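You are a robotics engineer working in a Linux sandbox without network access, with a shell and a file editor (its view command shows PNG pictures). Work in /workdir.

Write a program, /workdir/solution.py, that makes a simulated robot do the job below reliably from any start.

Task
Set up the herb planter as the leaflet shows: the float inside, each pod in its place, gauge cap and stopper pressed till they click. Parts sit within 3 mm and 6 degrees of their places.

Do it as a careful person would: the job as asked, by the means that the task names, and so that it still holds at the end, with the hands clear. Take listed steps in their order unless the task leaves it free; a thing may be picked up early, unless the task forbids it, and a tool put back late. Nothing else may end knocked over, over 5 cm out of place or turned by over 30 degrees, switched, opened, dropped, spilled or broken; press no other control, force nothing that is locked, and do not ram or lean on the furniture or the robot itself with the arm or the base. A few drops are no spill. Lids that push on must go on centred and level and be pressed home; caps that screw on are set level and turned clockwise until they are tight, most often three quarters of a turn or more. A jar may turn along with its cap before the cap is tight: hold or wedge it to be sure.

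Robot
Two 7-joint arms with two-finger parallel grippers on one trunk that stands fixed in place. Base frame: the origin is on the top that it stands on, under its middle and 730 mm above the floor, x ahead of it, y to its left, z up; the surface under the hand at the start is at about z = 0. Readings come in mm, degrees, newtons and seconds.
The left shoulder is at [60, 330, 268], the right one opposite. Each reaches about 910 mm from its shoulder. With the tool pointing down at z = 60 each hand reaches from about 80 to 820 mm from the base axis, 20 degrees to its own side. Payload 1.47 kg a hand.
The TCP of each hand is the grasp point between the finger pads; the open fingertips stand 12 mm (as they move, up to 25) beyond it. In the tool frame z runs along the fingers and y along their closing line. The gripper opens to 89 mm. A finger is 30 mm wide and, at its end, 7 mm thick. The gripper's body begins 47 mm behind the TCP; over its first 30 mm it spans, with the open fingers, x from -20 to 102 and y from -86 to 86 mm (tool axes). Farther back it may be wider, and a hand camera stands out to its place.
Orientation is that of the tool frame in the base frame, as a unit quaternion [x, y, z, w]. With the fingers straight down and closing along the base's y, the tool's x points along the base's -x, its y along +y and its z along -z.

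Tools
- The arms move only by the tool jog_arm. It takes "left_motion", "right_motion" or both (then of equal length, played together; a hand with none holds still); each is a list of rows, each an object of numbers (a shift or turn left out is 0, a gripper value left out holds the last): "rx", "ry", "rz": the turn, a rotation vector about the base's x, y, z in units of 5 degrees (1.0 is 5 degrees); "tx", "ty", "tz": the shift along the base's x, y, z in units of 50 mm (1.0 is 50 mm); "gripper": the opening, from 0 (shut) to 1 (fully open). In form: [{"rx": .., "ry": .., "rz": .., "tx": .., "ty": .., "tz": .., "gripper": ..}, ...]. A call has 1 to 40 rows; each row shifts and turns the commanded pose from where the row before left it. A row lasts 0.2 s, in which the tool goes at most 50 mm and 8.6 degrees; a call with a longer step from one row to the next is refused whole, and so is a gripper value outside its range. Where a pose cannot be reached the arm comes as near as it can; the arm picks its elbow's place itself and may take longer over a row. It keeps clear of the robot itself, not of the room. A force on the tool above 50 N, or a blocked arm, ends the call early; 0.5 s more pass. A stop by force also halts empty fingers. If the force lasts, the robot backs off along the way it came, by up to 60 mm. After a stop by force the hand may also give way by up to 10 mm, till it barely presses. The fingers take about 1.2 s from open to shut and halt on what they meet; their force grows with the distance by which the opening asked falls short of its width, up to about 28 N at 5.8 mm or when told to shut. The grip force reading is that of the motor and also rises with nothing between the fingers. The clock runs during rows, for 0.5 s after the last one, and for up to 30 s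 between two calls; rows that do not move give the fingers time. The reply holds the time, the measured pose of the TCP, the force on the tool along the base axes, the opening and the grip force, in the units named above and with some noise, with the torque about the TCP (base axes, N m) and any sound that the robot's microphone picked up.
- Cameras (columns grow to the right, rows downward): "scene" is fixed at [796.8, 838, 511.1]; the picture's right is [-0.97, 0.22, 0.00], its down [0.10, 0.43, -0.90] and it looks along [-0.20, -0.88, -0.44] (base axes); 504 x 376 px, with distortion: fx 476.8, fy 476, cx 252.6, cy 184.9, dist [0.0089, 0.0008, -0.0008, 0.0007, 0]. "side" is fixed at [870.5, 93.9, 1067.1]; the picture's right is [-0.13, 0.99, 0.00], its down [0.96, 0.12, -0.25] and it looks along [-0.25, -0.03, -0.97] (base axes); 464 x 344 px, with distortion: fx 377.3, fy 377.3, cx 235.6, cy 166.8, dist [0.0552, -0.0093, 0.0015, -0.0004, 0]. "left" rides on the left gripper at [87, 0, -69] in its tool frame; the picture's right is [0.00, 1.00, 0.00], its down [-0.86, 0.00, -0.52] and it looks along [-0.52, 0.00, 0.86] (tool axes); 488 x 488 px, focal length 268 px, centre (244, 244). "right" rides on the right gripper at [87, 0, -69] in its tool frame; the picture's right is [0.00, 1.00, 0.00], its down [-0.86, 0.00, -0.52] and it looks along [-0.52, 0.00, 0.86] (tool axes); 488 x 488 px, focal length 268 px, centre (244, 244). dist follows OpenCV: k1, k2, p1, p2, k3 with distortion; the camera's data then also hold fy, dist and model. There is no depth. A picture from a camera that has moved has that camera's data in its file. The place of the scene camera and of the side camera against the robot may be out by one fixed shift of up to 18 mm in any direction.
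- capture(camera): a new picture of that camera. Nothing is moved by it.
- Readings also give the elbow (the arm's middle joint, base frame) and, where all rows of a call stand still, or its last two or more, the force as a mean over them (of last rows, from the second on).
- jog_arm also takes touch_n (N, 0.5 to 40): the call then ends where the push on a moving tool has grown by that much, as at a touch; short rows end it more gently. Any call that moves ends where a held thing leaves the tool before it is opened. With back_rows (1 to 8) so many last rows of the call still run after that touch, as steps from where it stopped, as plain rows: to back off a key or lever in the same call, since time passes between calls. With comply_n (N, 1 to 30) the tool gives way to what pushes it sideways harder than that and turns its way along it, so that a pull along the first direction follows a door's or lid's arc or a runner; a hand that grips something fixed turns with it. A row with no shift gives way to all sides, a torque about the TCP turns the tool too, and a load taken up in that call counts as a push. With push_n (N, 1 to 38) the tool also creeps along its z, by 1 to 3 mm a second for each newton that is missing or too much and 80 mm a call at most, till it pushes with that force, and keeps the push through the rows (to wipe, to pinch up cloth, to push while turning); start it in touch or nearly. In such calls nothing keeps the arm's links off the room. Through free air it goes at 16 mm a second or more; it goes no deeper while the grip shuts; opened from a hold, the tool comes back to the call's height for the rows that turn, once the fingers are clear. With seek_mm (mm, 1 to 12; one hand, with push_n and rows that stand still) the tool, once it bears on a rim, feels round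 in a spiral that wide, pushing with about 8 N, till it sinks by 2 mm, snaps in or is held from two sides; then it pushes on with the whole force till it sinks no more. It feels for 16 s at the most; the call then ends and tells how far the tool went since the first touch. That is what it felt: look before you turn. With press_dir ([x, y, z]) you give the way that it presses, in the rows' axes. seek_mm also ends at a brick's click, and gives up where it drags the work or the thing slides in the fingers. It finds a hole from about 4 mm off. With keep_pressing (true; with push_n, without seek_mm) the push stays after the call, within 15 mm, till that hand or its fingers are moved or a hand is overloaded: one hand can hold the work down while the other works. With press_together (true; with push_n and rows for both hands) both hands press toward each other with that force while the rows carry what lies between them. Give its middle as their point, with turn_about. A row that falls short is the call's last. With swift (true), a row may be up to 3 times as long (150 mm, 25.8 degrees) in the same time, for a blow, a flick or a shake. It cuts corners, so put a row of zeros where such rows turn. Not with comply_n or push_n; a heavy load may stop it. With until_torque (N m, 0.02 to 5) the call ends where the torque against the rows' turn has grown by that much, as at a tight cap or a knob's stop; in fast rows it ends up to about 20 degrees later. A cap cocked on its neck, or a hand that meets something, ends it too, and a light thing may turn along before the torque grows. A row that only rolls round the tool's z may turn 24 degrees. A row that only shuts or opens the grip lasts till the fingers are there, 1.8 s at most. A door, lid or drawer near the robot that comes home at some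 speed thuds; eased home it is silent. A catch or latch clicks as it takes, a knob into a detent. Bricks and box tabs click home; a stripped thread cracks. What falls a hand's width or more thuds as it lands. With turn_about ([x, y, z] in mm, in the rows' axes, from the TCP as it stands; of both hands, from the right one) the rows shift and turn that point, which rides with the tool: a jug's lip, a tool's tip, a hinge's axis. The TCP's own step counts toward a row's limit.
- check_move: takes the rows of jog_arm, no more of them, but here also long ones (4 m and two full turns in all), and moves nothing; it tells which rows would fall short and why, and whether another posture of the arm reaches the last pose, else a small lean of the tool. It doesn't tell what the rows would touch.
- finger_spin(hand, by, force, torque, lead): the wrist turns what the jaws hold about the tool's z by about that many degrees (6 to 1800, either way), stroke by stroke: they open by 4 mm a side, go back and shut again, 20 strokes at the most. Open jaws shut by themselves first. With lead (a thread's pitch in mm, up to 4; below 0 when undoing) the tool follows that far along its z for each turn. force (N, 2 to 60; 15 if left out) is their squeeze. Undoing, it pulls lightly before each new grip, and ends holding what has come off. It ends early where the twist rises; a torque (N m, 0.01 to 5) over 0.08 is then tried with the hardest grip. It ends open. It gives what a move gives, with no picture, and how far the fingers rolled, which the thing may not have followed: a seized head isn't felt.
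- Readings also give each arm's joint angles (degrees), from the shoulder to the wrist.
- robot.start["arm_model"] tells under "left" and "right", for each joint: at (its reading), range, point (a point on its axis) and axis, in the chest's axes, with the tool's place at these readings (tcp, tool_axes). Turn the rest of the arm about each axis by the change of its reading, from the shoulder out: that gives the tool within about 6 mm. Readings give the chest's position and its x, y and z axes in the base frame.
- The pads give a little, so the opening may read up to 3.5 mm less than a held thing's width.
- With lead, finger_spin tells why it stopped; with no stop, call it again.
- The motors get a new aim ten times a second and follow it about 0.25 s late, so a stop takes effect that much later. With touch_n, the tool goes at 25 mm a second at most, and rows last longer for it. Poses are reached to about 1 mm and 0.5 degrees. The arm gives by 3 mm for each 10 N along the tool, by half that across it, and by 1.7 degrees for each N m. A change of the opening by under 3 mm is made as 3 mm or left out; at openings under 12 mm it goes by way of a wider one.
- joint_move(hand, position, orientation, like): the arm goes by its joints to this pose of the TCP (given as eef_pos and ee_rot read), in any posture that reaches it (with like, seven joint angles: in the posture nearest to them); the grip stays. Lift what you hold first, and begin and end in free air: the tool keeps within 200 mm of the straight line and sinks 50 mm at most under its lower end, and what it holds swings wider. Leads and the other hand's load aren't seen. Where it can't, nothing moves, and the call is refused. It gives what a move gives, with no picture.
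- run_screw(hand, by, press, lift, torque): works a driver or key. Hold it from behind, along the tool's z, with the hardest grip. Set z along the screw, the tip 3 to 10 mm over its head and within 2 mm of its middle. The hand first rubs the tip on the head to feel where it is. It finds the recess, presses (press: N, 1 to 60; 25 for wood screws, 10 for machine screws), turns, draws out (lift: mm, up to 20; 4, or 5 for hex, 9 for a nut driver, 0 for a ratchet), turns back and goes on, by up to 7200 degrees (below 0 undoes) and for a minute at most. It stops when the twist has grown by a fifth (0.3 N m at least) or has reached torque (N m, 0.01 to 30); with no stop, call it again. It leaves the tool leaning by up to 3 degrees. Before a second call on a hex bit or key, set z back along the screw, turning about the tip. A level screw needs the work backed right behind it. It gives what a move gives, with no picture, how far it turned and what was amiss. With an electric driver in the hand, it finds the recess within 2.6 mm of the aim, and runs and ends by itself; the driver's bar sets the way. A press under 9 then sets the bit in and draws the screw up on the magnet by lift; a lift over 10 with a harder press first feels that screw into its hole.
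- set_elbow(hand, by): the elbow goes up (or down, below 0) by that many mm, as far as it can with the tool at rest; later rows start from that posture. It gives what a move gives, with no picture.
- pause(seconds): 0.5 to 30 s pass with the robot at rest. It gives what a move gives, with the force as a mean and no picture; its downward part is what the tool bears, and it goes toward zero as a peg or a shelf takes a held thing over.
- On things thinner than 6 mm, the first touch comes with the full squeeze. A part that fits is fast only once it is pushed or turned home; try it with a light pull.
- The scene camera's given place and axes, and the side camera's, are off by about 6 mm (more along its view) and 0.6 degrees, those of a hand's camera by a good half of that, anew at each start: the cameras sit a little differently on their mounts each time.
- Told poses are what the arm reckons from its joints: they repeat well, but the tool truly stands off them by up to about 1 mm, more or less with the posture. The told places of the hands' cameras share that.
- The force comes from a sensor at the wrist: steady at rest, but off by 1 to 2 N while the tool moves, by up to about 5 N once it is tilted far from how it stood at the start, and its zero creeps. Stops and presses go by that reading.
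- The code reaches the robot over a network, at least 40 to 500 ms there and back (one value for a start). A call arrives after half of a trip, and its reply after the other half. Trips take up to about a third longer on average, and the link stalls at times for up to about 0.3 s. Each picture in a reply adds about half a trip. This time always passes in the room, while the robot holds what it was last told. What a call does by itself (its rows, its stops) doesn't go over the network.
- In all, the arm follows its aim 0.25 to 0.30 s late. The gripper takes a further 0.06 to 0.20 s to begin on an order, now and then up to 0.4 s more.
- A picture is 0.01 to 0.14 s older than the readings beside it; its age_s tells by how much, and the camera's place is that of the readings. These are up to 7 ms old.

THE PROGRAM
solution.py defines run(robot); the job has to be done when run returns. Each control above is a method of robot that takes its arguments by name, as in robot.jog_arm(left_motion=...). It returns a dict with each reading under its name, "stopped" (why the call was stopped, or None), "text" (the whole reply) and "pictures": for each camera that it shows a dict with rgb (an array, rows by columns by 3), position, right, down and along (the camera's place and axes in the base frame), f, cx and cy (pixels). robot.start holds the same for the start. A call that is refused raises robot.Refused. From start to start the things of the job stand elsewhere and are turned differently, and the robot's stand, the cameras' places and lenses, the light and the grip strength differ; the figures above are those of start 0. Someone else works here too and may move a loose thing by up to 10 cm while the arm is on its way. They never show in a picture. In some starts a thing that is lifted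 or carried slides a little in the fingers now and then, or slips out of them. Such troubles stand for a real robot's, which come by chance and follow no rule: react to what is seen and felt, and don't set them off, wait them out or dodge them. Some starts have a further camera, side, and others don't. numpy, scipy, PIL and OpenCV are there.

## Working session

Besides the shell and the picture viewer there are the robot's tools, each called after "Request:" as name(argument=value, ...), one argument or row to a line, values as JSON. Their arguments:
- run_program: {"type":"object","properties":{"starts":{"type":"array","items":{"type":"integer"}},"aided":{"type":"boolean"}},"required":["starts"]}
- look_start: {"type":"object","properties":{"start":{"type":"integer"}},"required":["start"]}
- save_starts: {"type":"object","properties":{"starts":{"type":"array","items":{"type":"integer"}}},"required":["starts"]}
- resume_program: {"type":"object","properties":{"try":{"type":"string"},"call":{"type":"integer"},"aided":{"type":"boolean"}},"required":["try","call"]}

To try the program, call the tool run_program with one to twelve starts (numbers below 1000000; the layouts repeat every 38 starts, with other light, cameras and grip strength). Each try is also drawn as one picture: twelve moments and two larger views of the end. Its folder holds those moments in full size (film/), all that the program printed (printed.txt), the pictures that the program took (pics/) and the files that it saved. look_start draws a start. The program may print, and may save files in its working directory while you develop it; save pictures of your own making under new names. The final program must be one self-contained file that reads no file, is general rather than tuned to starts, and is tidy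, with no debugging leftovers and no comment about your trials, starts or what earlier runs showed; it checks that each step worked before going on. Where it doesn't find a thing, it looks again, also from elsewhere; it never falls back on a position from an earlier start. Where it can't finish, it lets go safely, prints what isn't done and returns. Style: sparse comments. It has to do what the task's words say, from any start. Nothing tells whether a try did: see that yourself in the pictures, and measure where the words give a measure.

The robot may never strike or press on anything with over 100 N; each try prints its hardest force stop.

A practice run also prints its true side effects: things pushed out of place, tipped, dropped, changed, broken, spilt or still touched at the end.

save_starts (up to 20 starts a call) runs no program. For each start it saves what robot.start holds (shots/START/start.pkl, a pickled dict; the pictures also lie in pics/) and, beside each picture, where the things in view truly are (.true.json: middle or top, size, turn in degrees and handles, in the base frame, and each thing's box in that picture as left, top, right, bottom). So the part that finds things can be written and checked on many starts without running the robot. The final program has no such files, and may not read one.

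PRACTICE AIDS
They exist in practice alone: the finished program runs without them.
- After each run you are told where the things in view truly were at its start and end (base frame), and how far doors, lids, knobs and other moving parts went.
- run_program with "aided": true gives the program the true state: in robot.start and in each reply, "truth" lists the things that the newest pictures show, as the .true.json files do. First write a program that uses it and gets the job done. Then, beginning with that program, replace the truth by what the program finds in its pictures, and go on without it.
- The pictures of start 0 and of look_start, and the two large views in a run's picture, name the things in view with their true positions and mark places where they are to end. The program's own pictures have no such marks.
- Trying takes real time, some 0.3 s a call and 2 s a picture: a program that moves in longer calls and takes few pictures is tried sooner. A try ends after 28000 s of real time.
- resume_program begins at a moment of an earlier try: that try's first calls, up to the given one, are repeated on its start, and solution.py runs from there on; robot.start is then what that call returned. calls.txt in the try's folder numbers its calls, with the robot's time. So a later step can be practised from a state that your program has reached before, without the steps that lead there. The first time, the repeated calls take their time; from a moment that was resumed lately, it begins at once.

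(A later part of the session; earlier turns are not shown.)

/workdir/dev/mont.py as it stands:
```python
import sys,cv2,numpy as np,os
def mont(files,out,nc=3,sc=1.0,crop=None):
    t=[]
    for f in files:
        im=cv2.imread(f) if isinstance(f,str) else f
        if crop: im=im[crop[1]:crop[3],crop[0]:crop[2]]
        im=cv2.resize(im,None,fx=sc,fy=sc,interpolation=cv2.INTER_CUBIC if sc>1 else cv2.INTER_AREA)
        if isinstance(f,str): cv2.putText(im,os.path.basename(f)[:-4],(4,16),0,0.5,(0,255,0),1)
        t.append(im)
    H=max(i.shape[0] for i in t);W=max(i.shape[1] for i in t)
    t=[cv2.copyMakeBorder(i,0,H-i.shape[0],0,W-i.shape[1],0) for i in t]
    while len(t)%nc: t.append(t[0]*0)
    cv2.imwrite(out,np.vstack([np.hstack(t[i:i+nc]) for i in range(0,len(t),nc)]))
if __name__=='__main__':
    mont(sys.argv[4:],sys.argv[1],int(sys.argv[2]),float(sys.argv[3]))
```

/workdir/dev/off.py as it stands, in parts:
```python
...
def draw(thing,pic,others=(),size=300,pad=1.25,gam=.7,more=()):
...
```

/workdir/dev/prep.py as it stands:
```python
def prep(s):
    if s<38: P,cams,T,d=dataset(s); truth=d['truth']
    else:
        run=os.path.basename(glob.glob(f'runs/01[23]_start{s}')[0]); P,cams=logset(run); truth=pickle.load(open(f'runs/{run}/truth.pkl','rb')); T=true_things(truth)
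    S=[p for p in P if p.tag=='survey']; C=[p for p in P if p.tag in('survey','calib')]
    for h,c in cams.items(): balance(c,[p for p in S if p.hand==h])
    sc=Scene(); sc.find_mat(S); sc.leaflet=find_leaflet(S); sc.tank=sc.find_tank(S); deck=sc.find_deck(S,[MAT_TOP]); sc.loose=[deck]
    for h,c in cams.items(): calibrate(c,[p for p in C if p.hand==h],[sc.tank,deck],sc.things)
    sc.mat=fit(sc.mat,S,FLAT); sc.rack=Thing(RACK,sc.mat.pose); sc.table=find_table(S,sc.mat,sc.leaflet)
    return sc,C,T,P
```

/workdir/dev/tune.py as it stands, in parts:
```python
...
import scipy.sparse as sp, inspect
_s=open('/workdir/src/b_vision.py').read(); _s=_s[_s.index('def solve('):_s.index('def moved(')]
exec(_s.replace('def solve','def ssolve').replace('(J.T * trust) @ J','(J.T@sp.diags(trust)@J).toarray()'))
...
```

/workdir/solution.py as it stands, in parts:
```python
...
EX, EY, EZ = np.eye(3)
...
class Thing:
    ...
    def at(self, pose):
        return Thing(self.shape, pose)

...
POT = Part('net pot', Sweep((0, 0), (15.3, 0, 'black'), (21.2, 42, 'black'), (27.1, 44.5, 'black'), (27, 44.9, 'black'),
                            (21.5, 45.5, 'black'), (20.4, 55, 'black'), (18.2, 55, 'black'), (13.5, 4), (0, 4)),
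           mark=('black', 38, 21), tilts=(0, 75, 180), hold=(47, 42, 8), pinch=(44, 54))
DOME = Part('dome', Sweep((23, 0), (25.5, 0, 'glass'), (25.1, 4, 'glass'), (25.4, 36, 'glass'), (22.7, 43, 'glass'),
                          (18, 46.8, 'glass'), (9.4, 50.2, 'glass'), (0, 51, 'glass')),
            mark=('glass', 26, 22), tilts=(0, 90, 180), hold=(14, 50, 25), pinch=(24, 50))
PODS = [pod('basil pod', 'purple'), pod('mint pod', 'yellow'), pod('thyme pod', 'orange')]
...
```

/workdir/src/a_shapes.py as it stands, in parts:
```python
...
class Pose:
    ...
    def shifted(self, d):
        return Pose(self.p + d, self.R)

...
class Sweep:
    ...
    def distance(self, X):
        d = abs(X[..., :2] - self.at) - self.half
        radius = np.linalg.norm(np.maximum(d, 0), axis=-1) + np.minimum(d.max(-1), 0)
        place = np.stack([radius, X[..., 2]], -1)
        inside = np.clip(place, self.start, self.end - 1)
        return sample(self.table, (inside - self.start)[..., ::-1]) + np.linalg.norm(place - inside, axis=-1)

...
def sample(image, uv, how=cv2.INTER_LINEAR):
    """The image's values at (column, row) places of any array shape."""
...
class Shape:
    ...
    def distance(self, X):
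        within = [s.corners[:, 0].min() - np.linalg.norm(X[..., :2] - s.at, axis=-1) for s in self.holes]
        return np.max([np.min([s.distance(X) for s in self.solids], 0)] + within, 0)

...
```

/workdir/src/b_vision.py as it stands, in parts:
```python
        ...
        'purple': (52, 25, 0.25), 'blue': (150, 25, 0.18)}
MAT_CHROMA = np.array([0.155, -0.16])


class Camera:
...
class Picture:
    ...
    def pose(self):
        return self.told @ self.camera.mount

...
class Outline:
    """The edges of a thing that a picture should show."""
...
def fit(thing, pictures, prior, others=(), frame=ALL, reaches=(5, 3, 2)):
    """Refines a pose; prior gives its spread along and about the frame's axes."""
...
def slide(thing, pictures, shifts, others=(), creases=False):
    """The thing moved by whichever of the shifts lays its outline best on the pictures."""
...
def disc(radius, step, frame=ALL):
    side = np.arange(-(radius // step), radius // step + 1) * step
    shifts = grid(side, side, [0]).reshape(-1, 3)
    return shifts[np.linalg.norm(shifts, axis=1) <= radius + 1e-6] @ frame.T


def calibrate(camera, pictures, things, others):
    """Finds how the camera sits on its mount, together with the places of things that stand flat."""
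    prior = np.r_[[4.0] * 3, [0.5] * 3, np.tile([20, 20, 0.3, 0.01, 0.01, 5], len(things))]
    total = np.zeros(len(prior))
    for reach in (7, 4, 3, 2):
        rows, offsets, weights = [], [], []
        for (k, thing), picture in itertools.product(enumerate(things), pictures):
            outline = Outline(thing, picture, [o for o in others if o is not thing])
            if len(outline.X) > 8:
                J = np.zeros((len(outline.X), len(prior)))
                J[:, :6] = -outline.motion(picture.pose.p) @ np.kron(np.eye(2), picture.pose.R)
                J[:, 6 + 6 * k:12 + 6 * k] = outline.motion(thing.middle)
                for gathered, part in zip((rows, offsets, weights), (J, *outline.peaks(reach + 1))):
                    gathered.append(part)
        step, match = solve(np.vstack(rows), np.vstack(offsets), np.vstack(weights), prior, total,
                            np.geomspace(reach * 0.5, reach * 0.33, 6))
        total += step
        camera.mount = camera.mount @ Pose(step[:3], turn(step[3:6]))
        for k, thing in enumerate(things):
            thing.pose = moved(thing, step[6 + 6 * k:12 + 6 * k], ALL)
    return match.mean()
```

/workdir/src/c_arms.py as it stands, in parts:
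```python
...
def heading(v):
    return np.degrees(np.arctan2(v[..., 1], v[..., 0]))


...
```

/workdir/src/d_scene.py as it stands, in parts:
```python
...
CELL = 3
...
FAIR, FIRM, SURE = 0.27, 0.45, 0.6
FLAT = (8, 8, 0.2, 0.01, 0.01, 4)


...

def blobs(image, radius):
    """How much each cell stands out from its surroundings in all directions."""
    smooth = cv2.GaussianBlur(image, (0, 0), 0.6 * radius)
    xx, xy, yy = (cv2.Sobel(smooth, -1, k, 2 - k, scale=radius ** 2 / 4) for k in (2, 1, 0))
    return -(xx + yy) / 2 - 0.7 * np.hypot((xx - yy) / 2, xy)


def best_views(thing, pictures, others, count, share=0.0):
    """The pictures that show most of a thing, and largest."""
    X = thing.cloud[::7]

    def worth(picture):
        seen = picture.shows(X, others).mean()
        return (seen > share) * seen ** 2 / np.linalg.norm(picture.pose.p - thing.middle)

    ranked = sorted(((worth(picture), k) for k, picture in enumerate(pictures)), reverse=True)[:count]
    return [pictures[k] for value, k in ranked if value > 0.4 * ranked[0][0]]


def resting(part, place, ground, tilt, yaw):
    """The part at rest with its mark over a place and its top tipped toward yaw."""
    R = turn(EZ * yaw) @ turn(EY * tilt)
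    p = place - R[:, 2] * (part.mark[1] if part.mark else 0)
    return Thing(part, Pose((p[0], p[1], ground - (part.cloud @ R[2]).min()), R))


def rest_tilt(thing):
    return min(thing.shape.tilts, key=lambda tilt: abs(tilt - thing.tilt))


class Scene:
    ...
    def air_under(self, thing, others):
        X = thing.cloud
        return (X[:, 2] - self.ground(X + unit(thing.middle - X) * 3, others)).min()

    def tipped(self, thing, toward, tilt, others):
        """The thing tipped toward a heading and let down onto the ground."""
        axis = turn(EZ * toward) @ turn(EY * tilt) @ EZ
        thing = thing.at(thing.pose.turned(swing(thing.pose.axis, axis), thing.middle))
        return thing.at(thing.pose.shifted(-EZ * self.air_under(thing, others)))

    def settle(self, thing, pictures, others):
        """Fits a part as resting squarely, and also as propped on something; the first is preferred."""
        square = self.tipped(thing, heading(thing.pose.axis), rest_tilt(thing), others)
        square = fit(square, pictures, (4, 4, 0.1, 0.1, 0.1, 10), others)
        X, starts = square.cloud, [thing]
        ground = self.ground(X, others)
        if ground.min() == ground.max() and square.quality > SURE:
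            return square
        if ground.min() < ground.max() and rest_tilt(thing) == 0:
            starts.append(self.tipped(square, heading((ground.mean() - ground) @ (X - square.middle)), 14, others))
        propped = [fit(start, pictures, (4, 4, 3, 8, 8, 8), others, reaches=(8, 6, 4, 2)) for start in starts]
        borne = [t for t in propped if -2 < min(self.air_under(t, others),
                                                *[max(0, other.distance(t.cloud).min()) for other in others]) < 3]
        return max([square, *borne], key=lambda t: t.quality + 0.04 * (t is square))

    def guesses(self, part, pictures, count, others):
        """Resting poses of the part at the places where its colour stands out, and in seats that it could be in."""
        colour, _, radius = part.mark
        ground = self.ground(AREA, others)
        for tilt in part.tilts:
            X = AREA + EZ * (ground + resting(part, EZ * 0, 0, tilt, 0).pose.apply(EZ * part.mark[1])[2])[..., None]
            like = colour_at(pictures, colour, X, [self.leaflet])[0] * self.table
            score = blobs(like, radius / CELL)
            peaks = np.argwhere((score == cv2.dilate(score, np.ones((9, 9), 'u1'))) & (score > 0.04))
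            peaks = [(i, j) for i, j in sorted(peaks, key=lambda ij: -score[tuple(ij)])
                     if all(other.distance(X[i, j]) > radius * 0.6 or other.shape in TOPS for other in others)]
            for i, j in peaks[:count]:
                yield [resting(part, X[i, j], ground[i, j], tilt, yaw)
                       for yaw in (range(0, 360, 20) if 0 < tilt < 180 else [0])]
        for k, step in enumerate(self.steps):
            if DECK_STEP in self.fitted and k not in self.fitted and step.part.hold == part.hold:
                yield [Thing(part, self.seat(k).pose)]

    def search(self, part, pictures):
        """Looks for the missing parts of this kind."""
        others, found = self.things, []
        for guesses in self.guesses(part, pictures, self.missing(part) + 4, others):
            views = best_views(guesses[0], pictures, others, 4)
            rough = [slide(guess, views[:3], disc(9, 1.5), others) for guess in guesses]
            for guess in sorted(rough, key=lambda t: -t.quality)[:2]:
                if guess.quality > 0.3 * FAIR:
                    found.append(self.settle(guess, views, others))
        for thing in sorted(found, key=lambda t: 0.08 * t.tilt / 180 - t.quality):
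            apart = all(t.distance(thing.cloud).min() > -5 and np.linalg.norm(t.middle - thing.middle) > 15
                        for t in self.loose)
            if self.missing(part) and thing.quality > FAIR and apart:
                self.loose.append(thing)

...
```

```bash
cd /workdir && python - <<'E'
f='/workdir/src/d_scene.py'; s=open(f).read()
old=s[s.index("    def settle("):s.index("    def guesses(")]
s=s.replace(old,'''    def prop(self, thing, pictures, others):
        """Fits a part at any tilt, borne by the ground or by another thing."""
        free = fit(thing, pictures, (4, 4, 3, 8, 8, 8), others, reaches=(8, 6, 4, 2))
        air = self.air_under(free, others)
        if air > 2 and min(other.distance(free.cloud).min() for other in others) < 2:
            return free
        return fit(free.at(free.pose.shifted(-EZ * air)), pictures, (3, 3, 0.1, 3, 3, 3), others)

    def settle(self, thing, pictures, others):
        """Fits a part as resting squarely, and also as propped on something; the first is preferred."""
        square = self.tipped(thing, heading(thing.pose.axis), rest_tilt(thing), others)
        square = fit(square, pictures, FLAT, others)
        X, starts = square.cloud, [thing]
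        ground = self.ground(X, others)
        if ground.min() == ground.max() and square.quality > SURE:
            return square
        if ground.min() < ground.max() and rest_tilt(thing) == 0:
            starts.append(self.tipped(square, heading((ground.mean() - ground) @ (X - square.middle)), 14, others))
        return max([square, *[self.prop(start, pictures, others) for start in starts]],
                   key=lambda t: t.quality + 0.04 * (t is square))

''')
s=s.replace("FLAT = (8, 8, 0.2, 0.01, 0.01, 4)\n","")
open(f,'w').write(s)
f='/workdir/src/b_vision.py'; s=open(f).read()
s=s.replace("MAT_CHROMA = np.array([0.155, -0.16])\n","MAT_CHROMA = np.array([0.155, -0.16])\nFLAT = (8, 8, 0.01, 0.001, 0.001, 8)\n")
s=s.replace("np.tile([20, 20, 0.3, 0.01, 0.01, 5], len(things))","np.tile(FLAT, len(things))")
open(f,'w').write(s)
E
export OMP_NUM_THREADS=1; python tmp/d1.py 5 8 11 16 121 > tmp/o1.txt 2>&1 & python tmp/d1.py 136 145 150 165 178 > tmp/o2.txt 2>&1; wait; cat tmp/o1.txt tmp/o2.txt
```

```text
5 tank 0.88 deck[0.92] stop[0.62] basi[0.57] mint[0.67] thym[0.60] floa[0.60] net [0.61 0.59 0.58] gaug[0.62] dome[0.71 0.61 0.59] 26s
8 tank 0.91 deck[0.93] stop[0.69] basi[0.63] mint[0.50] thym[0.47] floa[0.69] net [0.67 0.64 0.63] gaug[0.46] dome[0.69 0.66 0.57] 24s
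11 tank 0.90 deck[0.89] stop[0.69] basi[0.47![ 0. -0.  3.] t0/0] mint[0.56] thym[0.56] floa[0.63] net [0.71 0.57 0.56] gaug[0.54] dome[0.71 0.69 0.50![3. 1. 7.] t22/0] 25s
16 tank 0.89 deck[0.93] stop[0.62] basi[0.51] mint[0.32] thym[0.53] floa[0.62] net [0.54 0.51 0.48] gaug[0.42] dome[0.67 0.65 0.39] 27s
121 tank 0.84 deck[0.92] stop[0.62] basi[0.51] mint[0.45] thym[0.51] floa[0.63] net [0.60 0.55 0.28![ -7. -21.  -1.] t180/0] gaug[0.54] dome[0.67 0.58 0.53] 26s
136 tank 0.87 deck[0.91] stop[0.63] basi[0.58] mint[0.70] thym[0.67] floa[0.65] net [0.67 0.52 0.35![0. 1. 1.] t13/0] gaug[0.59] dome[0.74 0.68 0.65] 29s
145 tank 0.85 deck[0.94] stop[0.62] basi[0.51] mint[0.35] thym[0.40] floa[0.66] net [0.64 0.61 0.57] gaug[0.42] dome[0.66 0.62 0.58] 26s
150 tank 0.84 deck[0.93] stop[0.67] basi[0.53] mint[0.32] thym[0.37] floa[0.66] net [0.58 0.58 0.33] gaug[0.50] dome[0.70 0.70 0.69] 28s
165 tank 0.88 deck[0.92] stop[0.58] basi[0.59] mint[0.46] thym[0.51] floa[0.67] net [0.69 0.65 0.57] gaug[0.48] dome[0.63 0.58 0.57] 28s
178 tank 0.79 deck[0.91] stop[0.53] basi[0.40] mint[0.40] thym[0.47] floa[0.65] net [0.58 0.49 0.48] gaug[0.35] dome[0.64 0.60 0.54] 25s
```

```bash
cd /workdir && cat > tmp/d2.py <<'E'
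exec(open('dev/off.py').read()); exec(open('dev/prep.py').read())
I=[]
for s,part in ((11,DOME),(11,PODS[0]),(121,POT),(136,POT),(150,POT),(16,PODS[1]),(150,PODS[1])):
    sc,C,T,P=prep(s); o=sc.things; G=[g[0].middle for g in sc.guesses(part,C,7,o) if g[0].tilt==0]
    sc.search(part,C); t=min([t for t in sc.loose if t.shape is part],key=lambda t:t.quality)
    tt=min([x for x in T if x.shape is part],key=lambda x:np.linalg.norm(x.middle-t.middle)); c=tt.middle
    V=best_views(t,C,o,4); f=fit(tt,V,FLAT,o)
    print(s,part.name,c,'guess',min(G,key=lambda g:np.linalg.norm(g-c))-c,'found',t.middle-c,'%.0f %.2f'%(t.tilt,t.quality),'true fit',f.middle-c,'%.2f'%f.quality,'air',sc.air_under(tt,o))
    I+=[draw(t,v,size=200) for v in (V*4)[:4]]
mont(I,'tmp/a.png',8)
E
python tmp/d2.py
```

```text
11 dome [557.   -7.   33.5] guess [14. -2. -0.] found [2.6  1.34 7.9 ] 22 0.50 true fit [-0.3   0.33  0.  ] 0.67 air 0.0033162096729135726
11 basil pod [391. 226.  47.] guess [12.  2. -0.] found [ 0.33 -0.05  3.22] 0 0.47 true fit [-0.18  0.01  0.  ] 0.51 air 0.0033162096729135726
121 net pot [ 495.  -229.    35.5] guess [ -5. -17.  -0.] found [ -6.64 -21.37  -0.  ] 180 0.28 true fit [ 0.32  0.17 -0.  ] 0.45 air 0.001886707344434413
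136 net pot [ 468.  -162.    35.5] guess [ -2. -18.  -0.] found [0.48 1.13 1.8 ] 13 0.35 true fit [-0.15 -0.29  0.  ] 0.56 air 0.0020400839870715615
150 net pot [ 495.  -229.    35.5] guess [  7. -14.  -0.] found [ 0.44 -0.42  1.29] 3 0.33 true fit [-0.07 -0.6   0.  ] 0.38 air 0.0029957365105168776
16 mint pod [357. 303.  39.] guess [4. 6. 0.] found [ 0.19 -0.33  0.  ] 0 0.32 true fit [ 0.2  -0.34  0.  ] 0.32 air 0.0
150 mint pod [274. 271.  39.] guess [ 3. -7. -0.] found [ 0.44  0.52 -0.  ] 0 0.32 true fit [0.39 0.65 0.  ] 0.33 air 0.0
```

View /workdir/tmp/a.png

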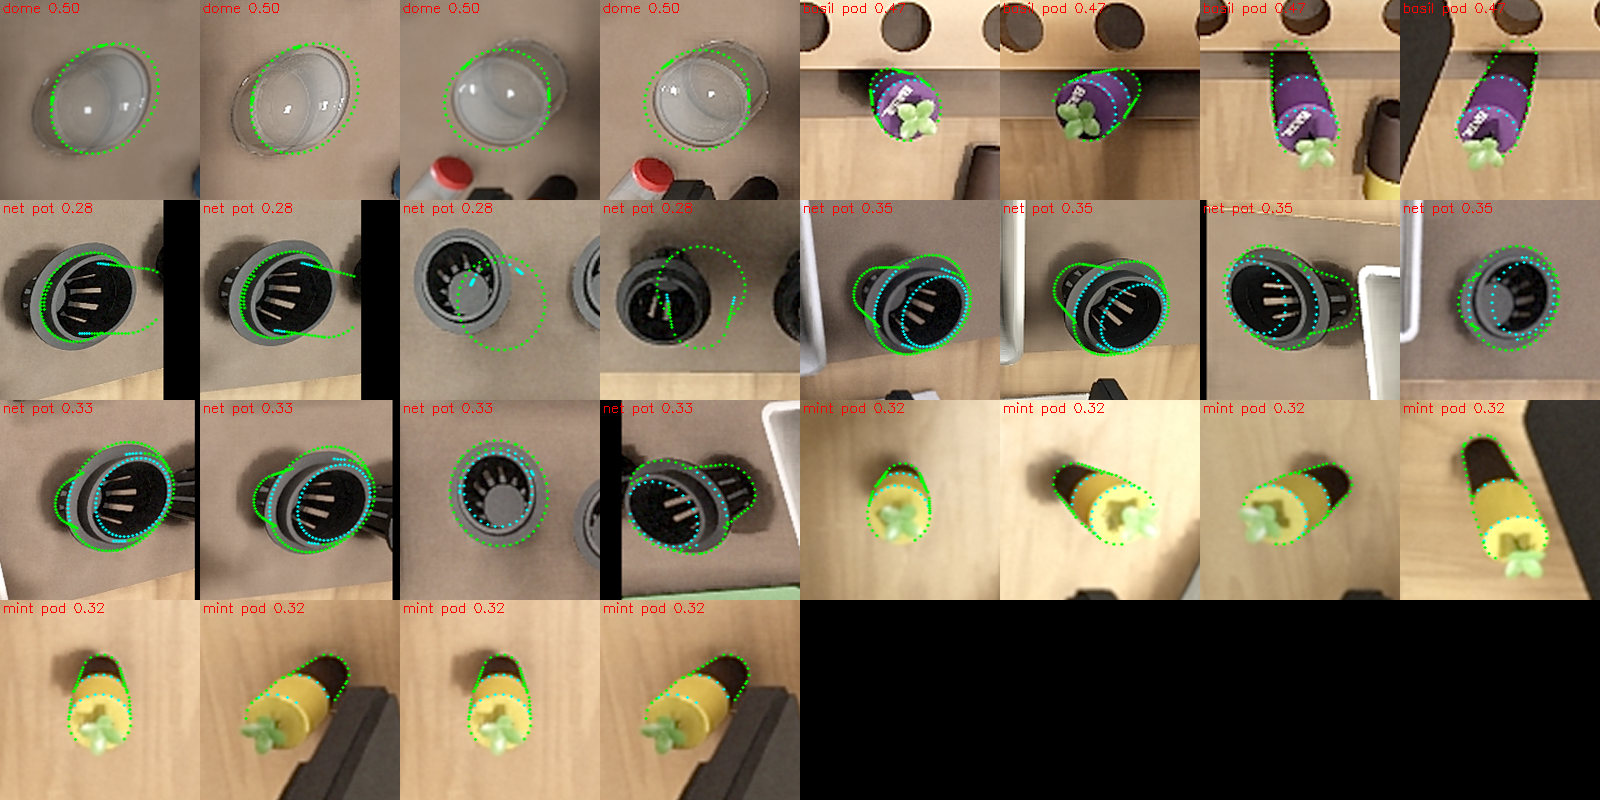

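```bash
cd /workdir && python - <<'E'
f='/workdir/src/d_scene.py'; s=open(f).read()
old=s[s.index("def blobs("):s.index("def best_views(")]
s=s.replace(old,'''def blobs(image, radius):
    """The cells at which an image has patches of about this radius, the roundest and clearest first."""
    smooth = cv2.GaussianBlur(image, (0, 0), 0.7 * radius)
    xx, xy, yy = (cv2.Sobel(smooth, -1, k, 2 - k, scale=radius ** 2 / 4) for k in (2, 1, 0))
    height = -(xx + yy) / 2
    peaks = np.argwhere((height == cv2.dilate(height, np.ones((9, 9), 'u1'))) & (height > 0.03))
    return sorted(map(tuple, peaks), key=(0.7 * np.hypot((xx - yy) / 2, xy) - height).__getitem__)


''')
old=s[s.index("            score = blobs("):s.index("                       for yaw in (range(0, 360, 20)")]
s=s.replace(old,'''            cells = [cell for cell in blobs(like, radius / CELL)
                     if all(other.distance(X[cell]) > radius * 0.6 or other.shape in TOPS for other in others)]
            for cell in cells[:count]:
                yield [resting(part, X[cell], ground[cell], tilt, yaw)
''')
s=s.replace("rough = [slide(guess, views[:3], disc(9, 1.5), others) for guess in guesses]","rough = [slide(guess, views[:3], disc(21 if len(guesses) == 1 else 10, 1.5), others) for guess in guesses]")
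s=s.replace('''        square = self.tipped(thing, heading(thing.pose.axis), rest_tilt(thing), others)
        square = fit(square, pictures, FLAT, others)
''','''        square = thing
        for reaches in ((5, 3), (3, 2)):
            square = self.tipped(square, heading(square.pose.axis), rest_tilt(thing), others)
            square = fit(square, pictures, FLAT, others, reaches=reaches)
''')
open(f,'w').write(s)
E
cat > tmp/d3.py <<'E'
exec(open('dev/off.py').read()); exec(open('dev/prep.py').read())
for s in (16,121,145,150,165,178,136):
    sc,C,T,P=prep(s); o=sc.things; print(s,end=' ')
    for part in PODS[1:]:
        t=[x for x in T if x.shape is part][0]; V=best_views(t,C,o,4); A=[];B=[]
        for v in V:
            ol=Outline(t,v,o); m=(ol.inner==part.mark[0])&~ol.crease
            A.append(sample(v.chroma,ol.uv[m]-2.2*ol.normal[m])-v.camera.cast); B.append(sample(v.chroma,ol.uv[m]+2.2*ol.normal[m])-v.camera.cast)
        for X in (A,B):
            X=np.vstack(X); print('h',np.percentile(heading(X),[10,50,90]).round(),'s',np.percentile(np.linalg.norm(X,axis=1),[10,50,90]).round(2),end=' |')
    print()
E
export OMP_NUM_THREADS=1; python tmp/d3.py > tmp/o2.txt 2>&1 & python tmp/d1.py 11 121 136 150 > tmp/o1.txt 2>&1; wait; cat tmp/o1.txt tmp/o2.txt
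```

```text
11 tank 0.90 deck[0.89] stop[0.68] basi[0.52] mint[0.56] thym[0.56] floa[0.63] net [0.70 0.60 0.58] gaug[0.53] dome[0.71 0.69 0.67] 30s
121 tank 0.84 deck[0.92] stop[0.62] basi[0.51] mint[0.45] thym[0.52] floa[0.63] net [0.60 0.55 0.44] gaug[0.54] dome[0.67 0.57 0.53] 29s
136 tank 0.87 deck[0.91] stop[0.63] basi[0.58] mint[0.69] thym[0.67] floa[0.65] net [0.67 0.53 0.52] gaug[0.59] dome[0.74 0.67 0.67] 33s
150 tank 0.84 deck[0.93] stop[0.67] basi[0.53] mint[0.33] thym[0.38] floa[0.66] net [0.58 0.58 0.41] gaug[0.50] dome[0.70 0.70 0.68] 32s
16 h [-87. -81. -77.] s [0.56 0.78 1.03] |h [-65. -61. -57.] s [0.28 0.41 0.62] |h [-59. -51. -44.] s [0.55 0.66 0.97] |h [-59. -46. -39.] s [0.27 0.34 0.51] |
121 h [-84. -81. -77.] s [0.65 0.82 1.13] |h [-67. -58. -54.] s [0.27 0.37 0.61] |h [-54. -46. -39.] s [0.61 0.8  1.01] |h [-47. -43. -39.] s [0.22 0.26 0.46] |
145 h [-84. -80. -76.] s [0.65 1.   1.15] |h [-64. -60. -57.] s [0.31 0.54 0.74] |h [-55. -51. -41.] s [0.52 0.7  1.04] |h [-55. -45. -37.] s [0.23 0.3  0.76] |
150 h [-87. -83. -79.] s [0.66 0.84 0.99] |h [-65. -63. -59.] s [0.36 0.39 0.65] |h [-56. -51. -45.] s [0.52 0.74 1.11] |h [-58. -54. -46.] s [0.21 0.37 0.68] |
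165 h [-87. -84. -80.] s [0.62 0.72 0.91] |h [-76. -62. -56.] s [0.28 0.42 0.74] |h [-54. -49. -44.] s [0.6  0.75 0.93] |h [-47. -43. -40.] s [0.23 0.31 0.47] |
178 h [-86. -84. -78.] s [0.5  0.7  0.93] |h [-67. -60. -51.] s [0.25 0.36 0.58] |h [-55. -50. -45.] s [0.51 0.69 0.9 ] |h [-46. -43. -39.] s [0.23 0.29 0.54] |
136 h [-85. -73. -36.] s [0.29 0.69 0.95] |h [-84. -59. -50.] s [0.29 0.44 0.72] |h [-55. -48. -43.] s [0.63 0.76 0.96] |h [-47. -45. -42.] s [0.25 0.32 0.46] |
```

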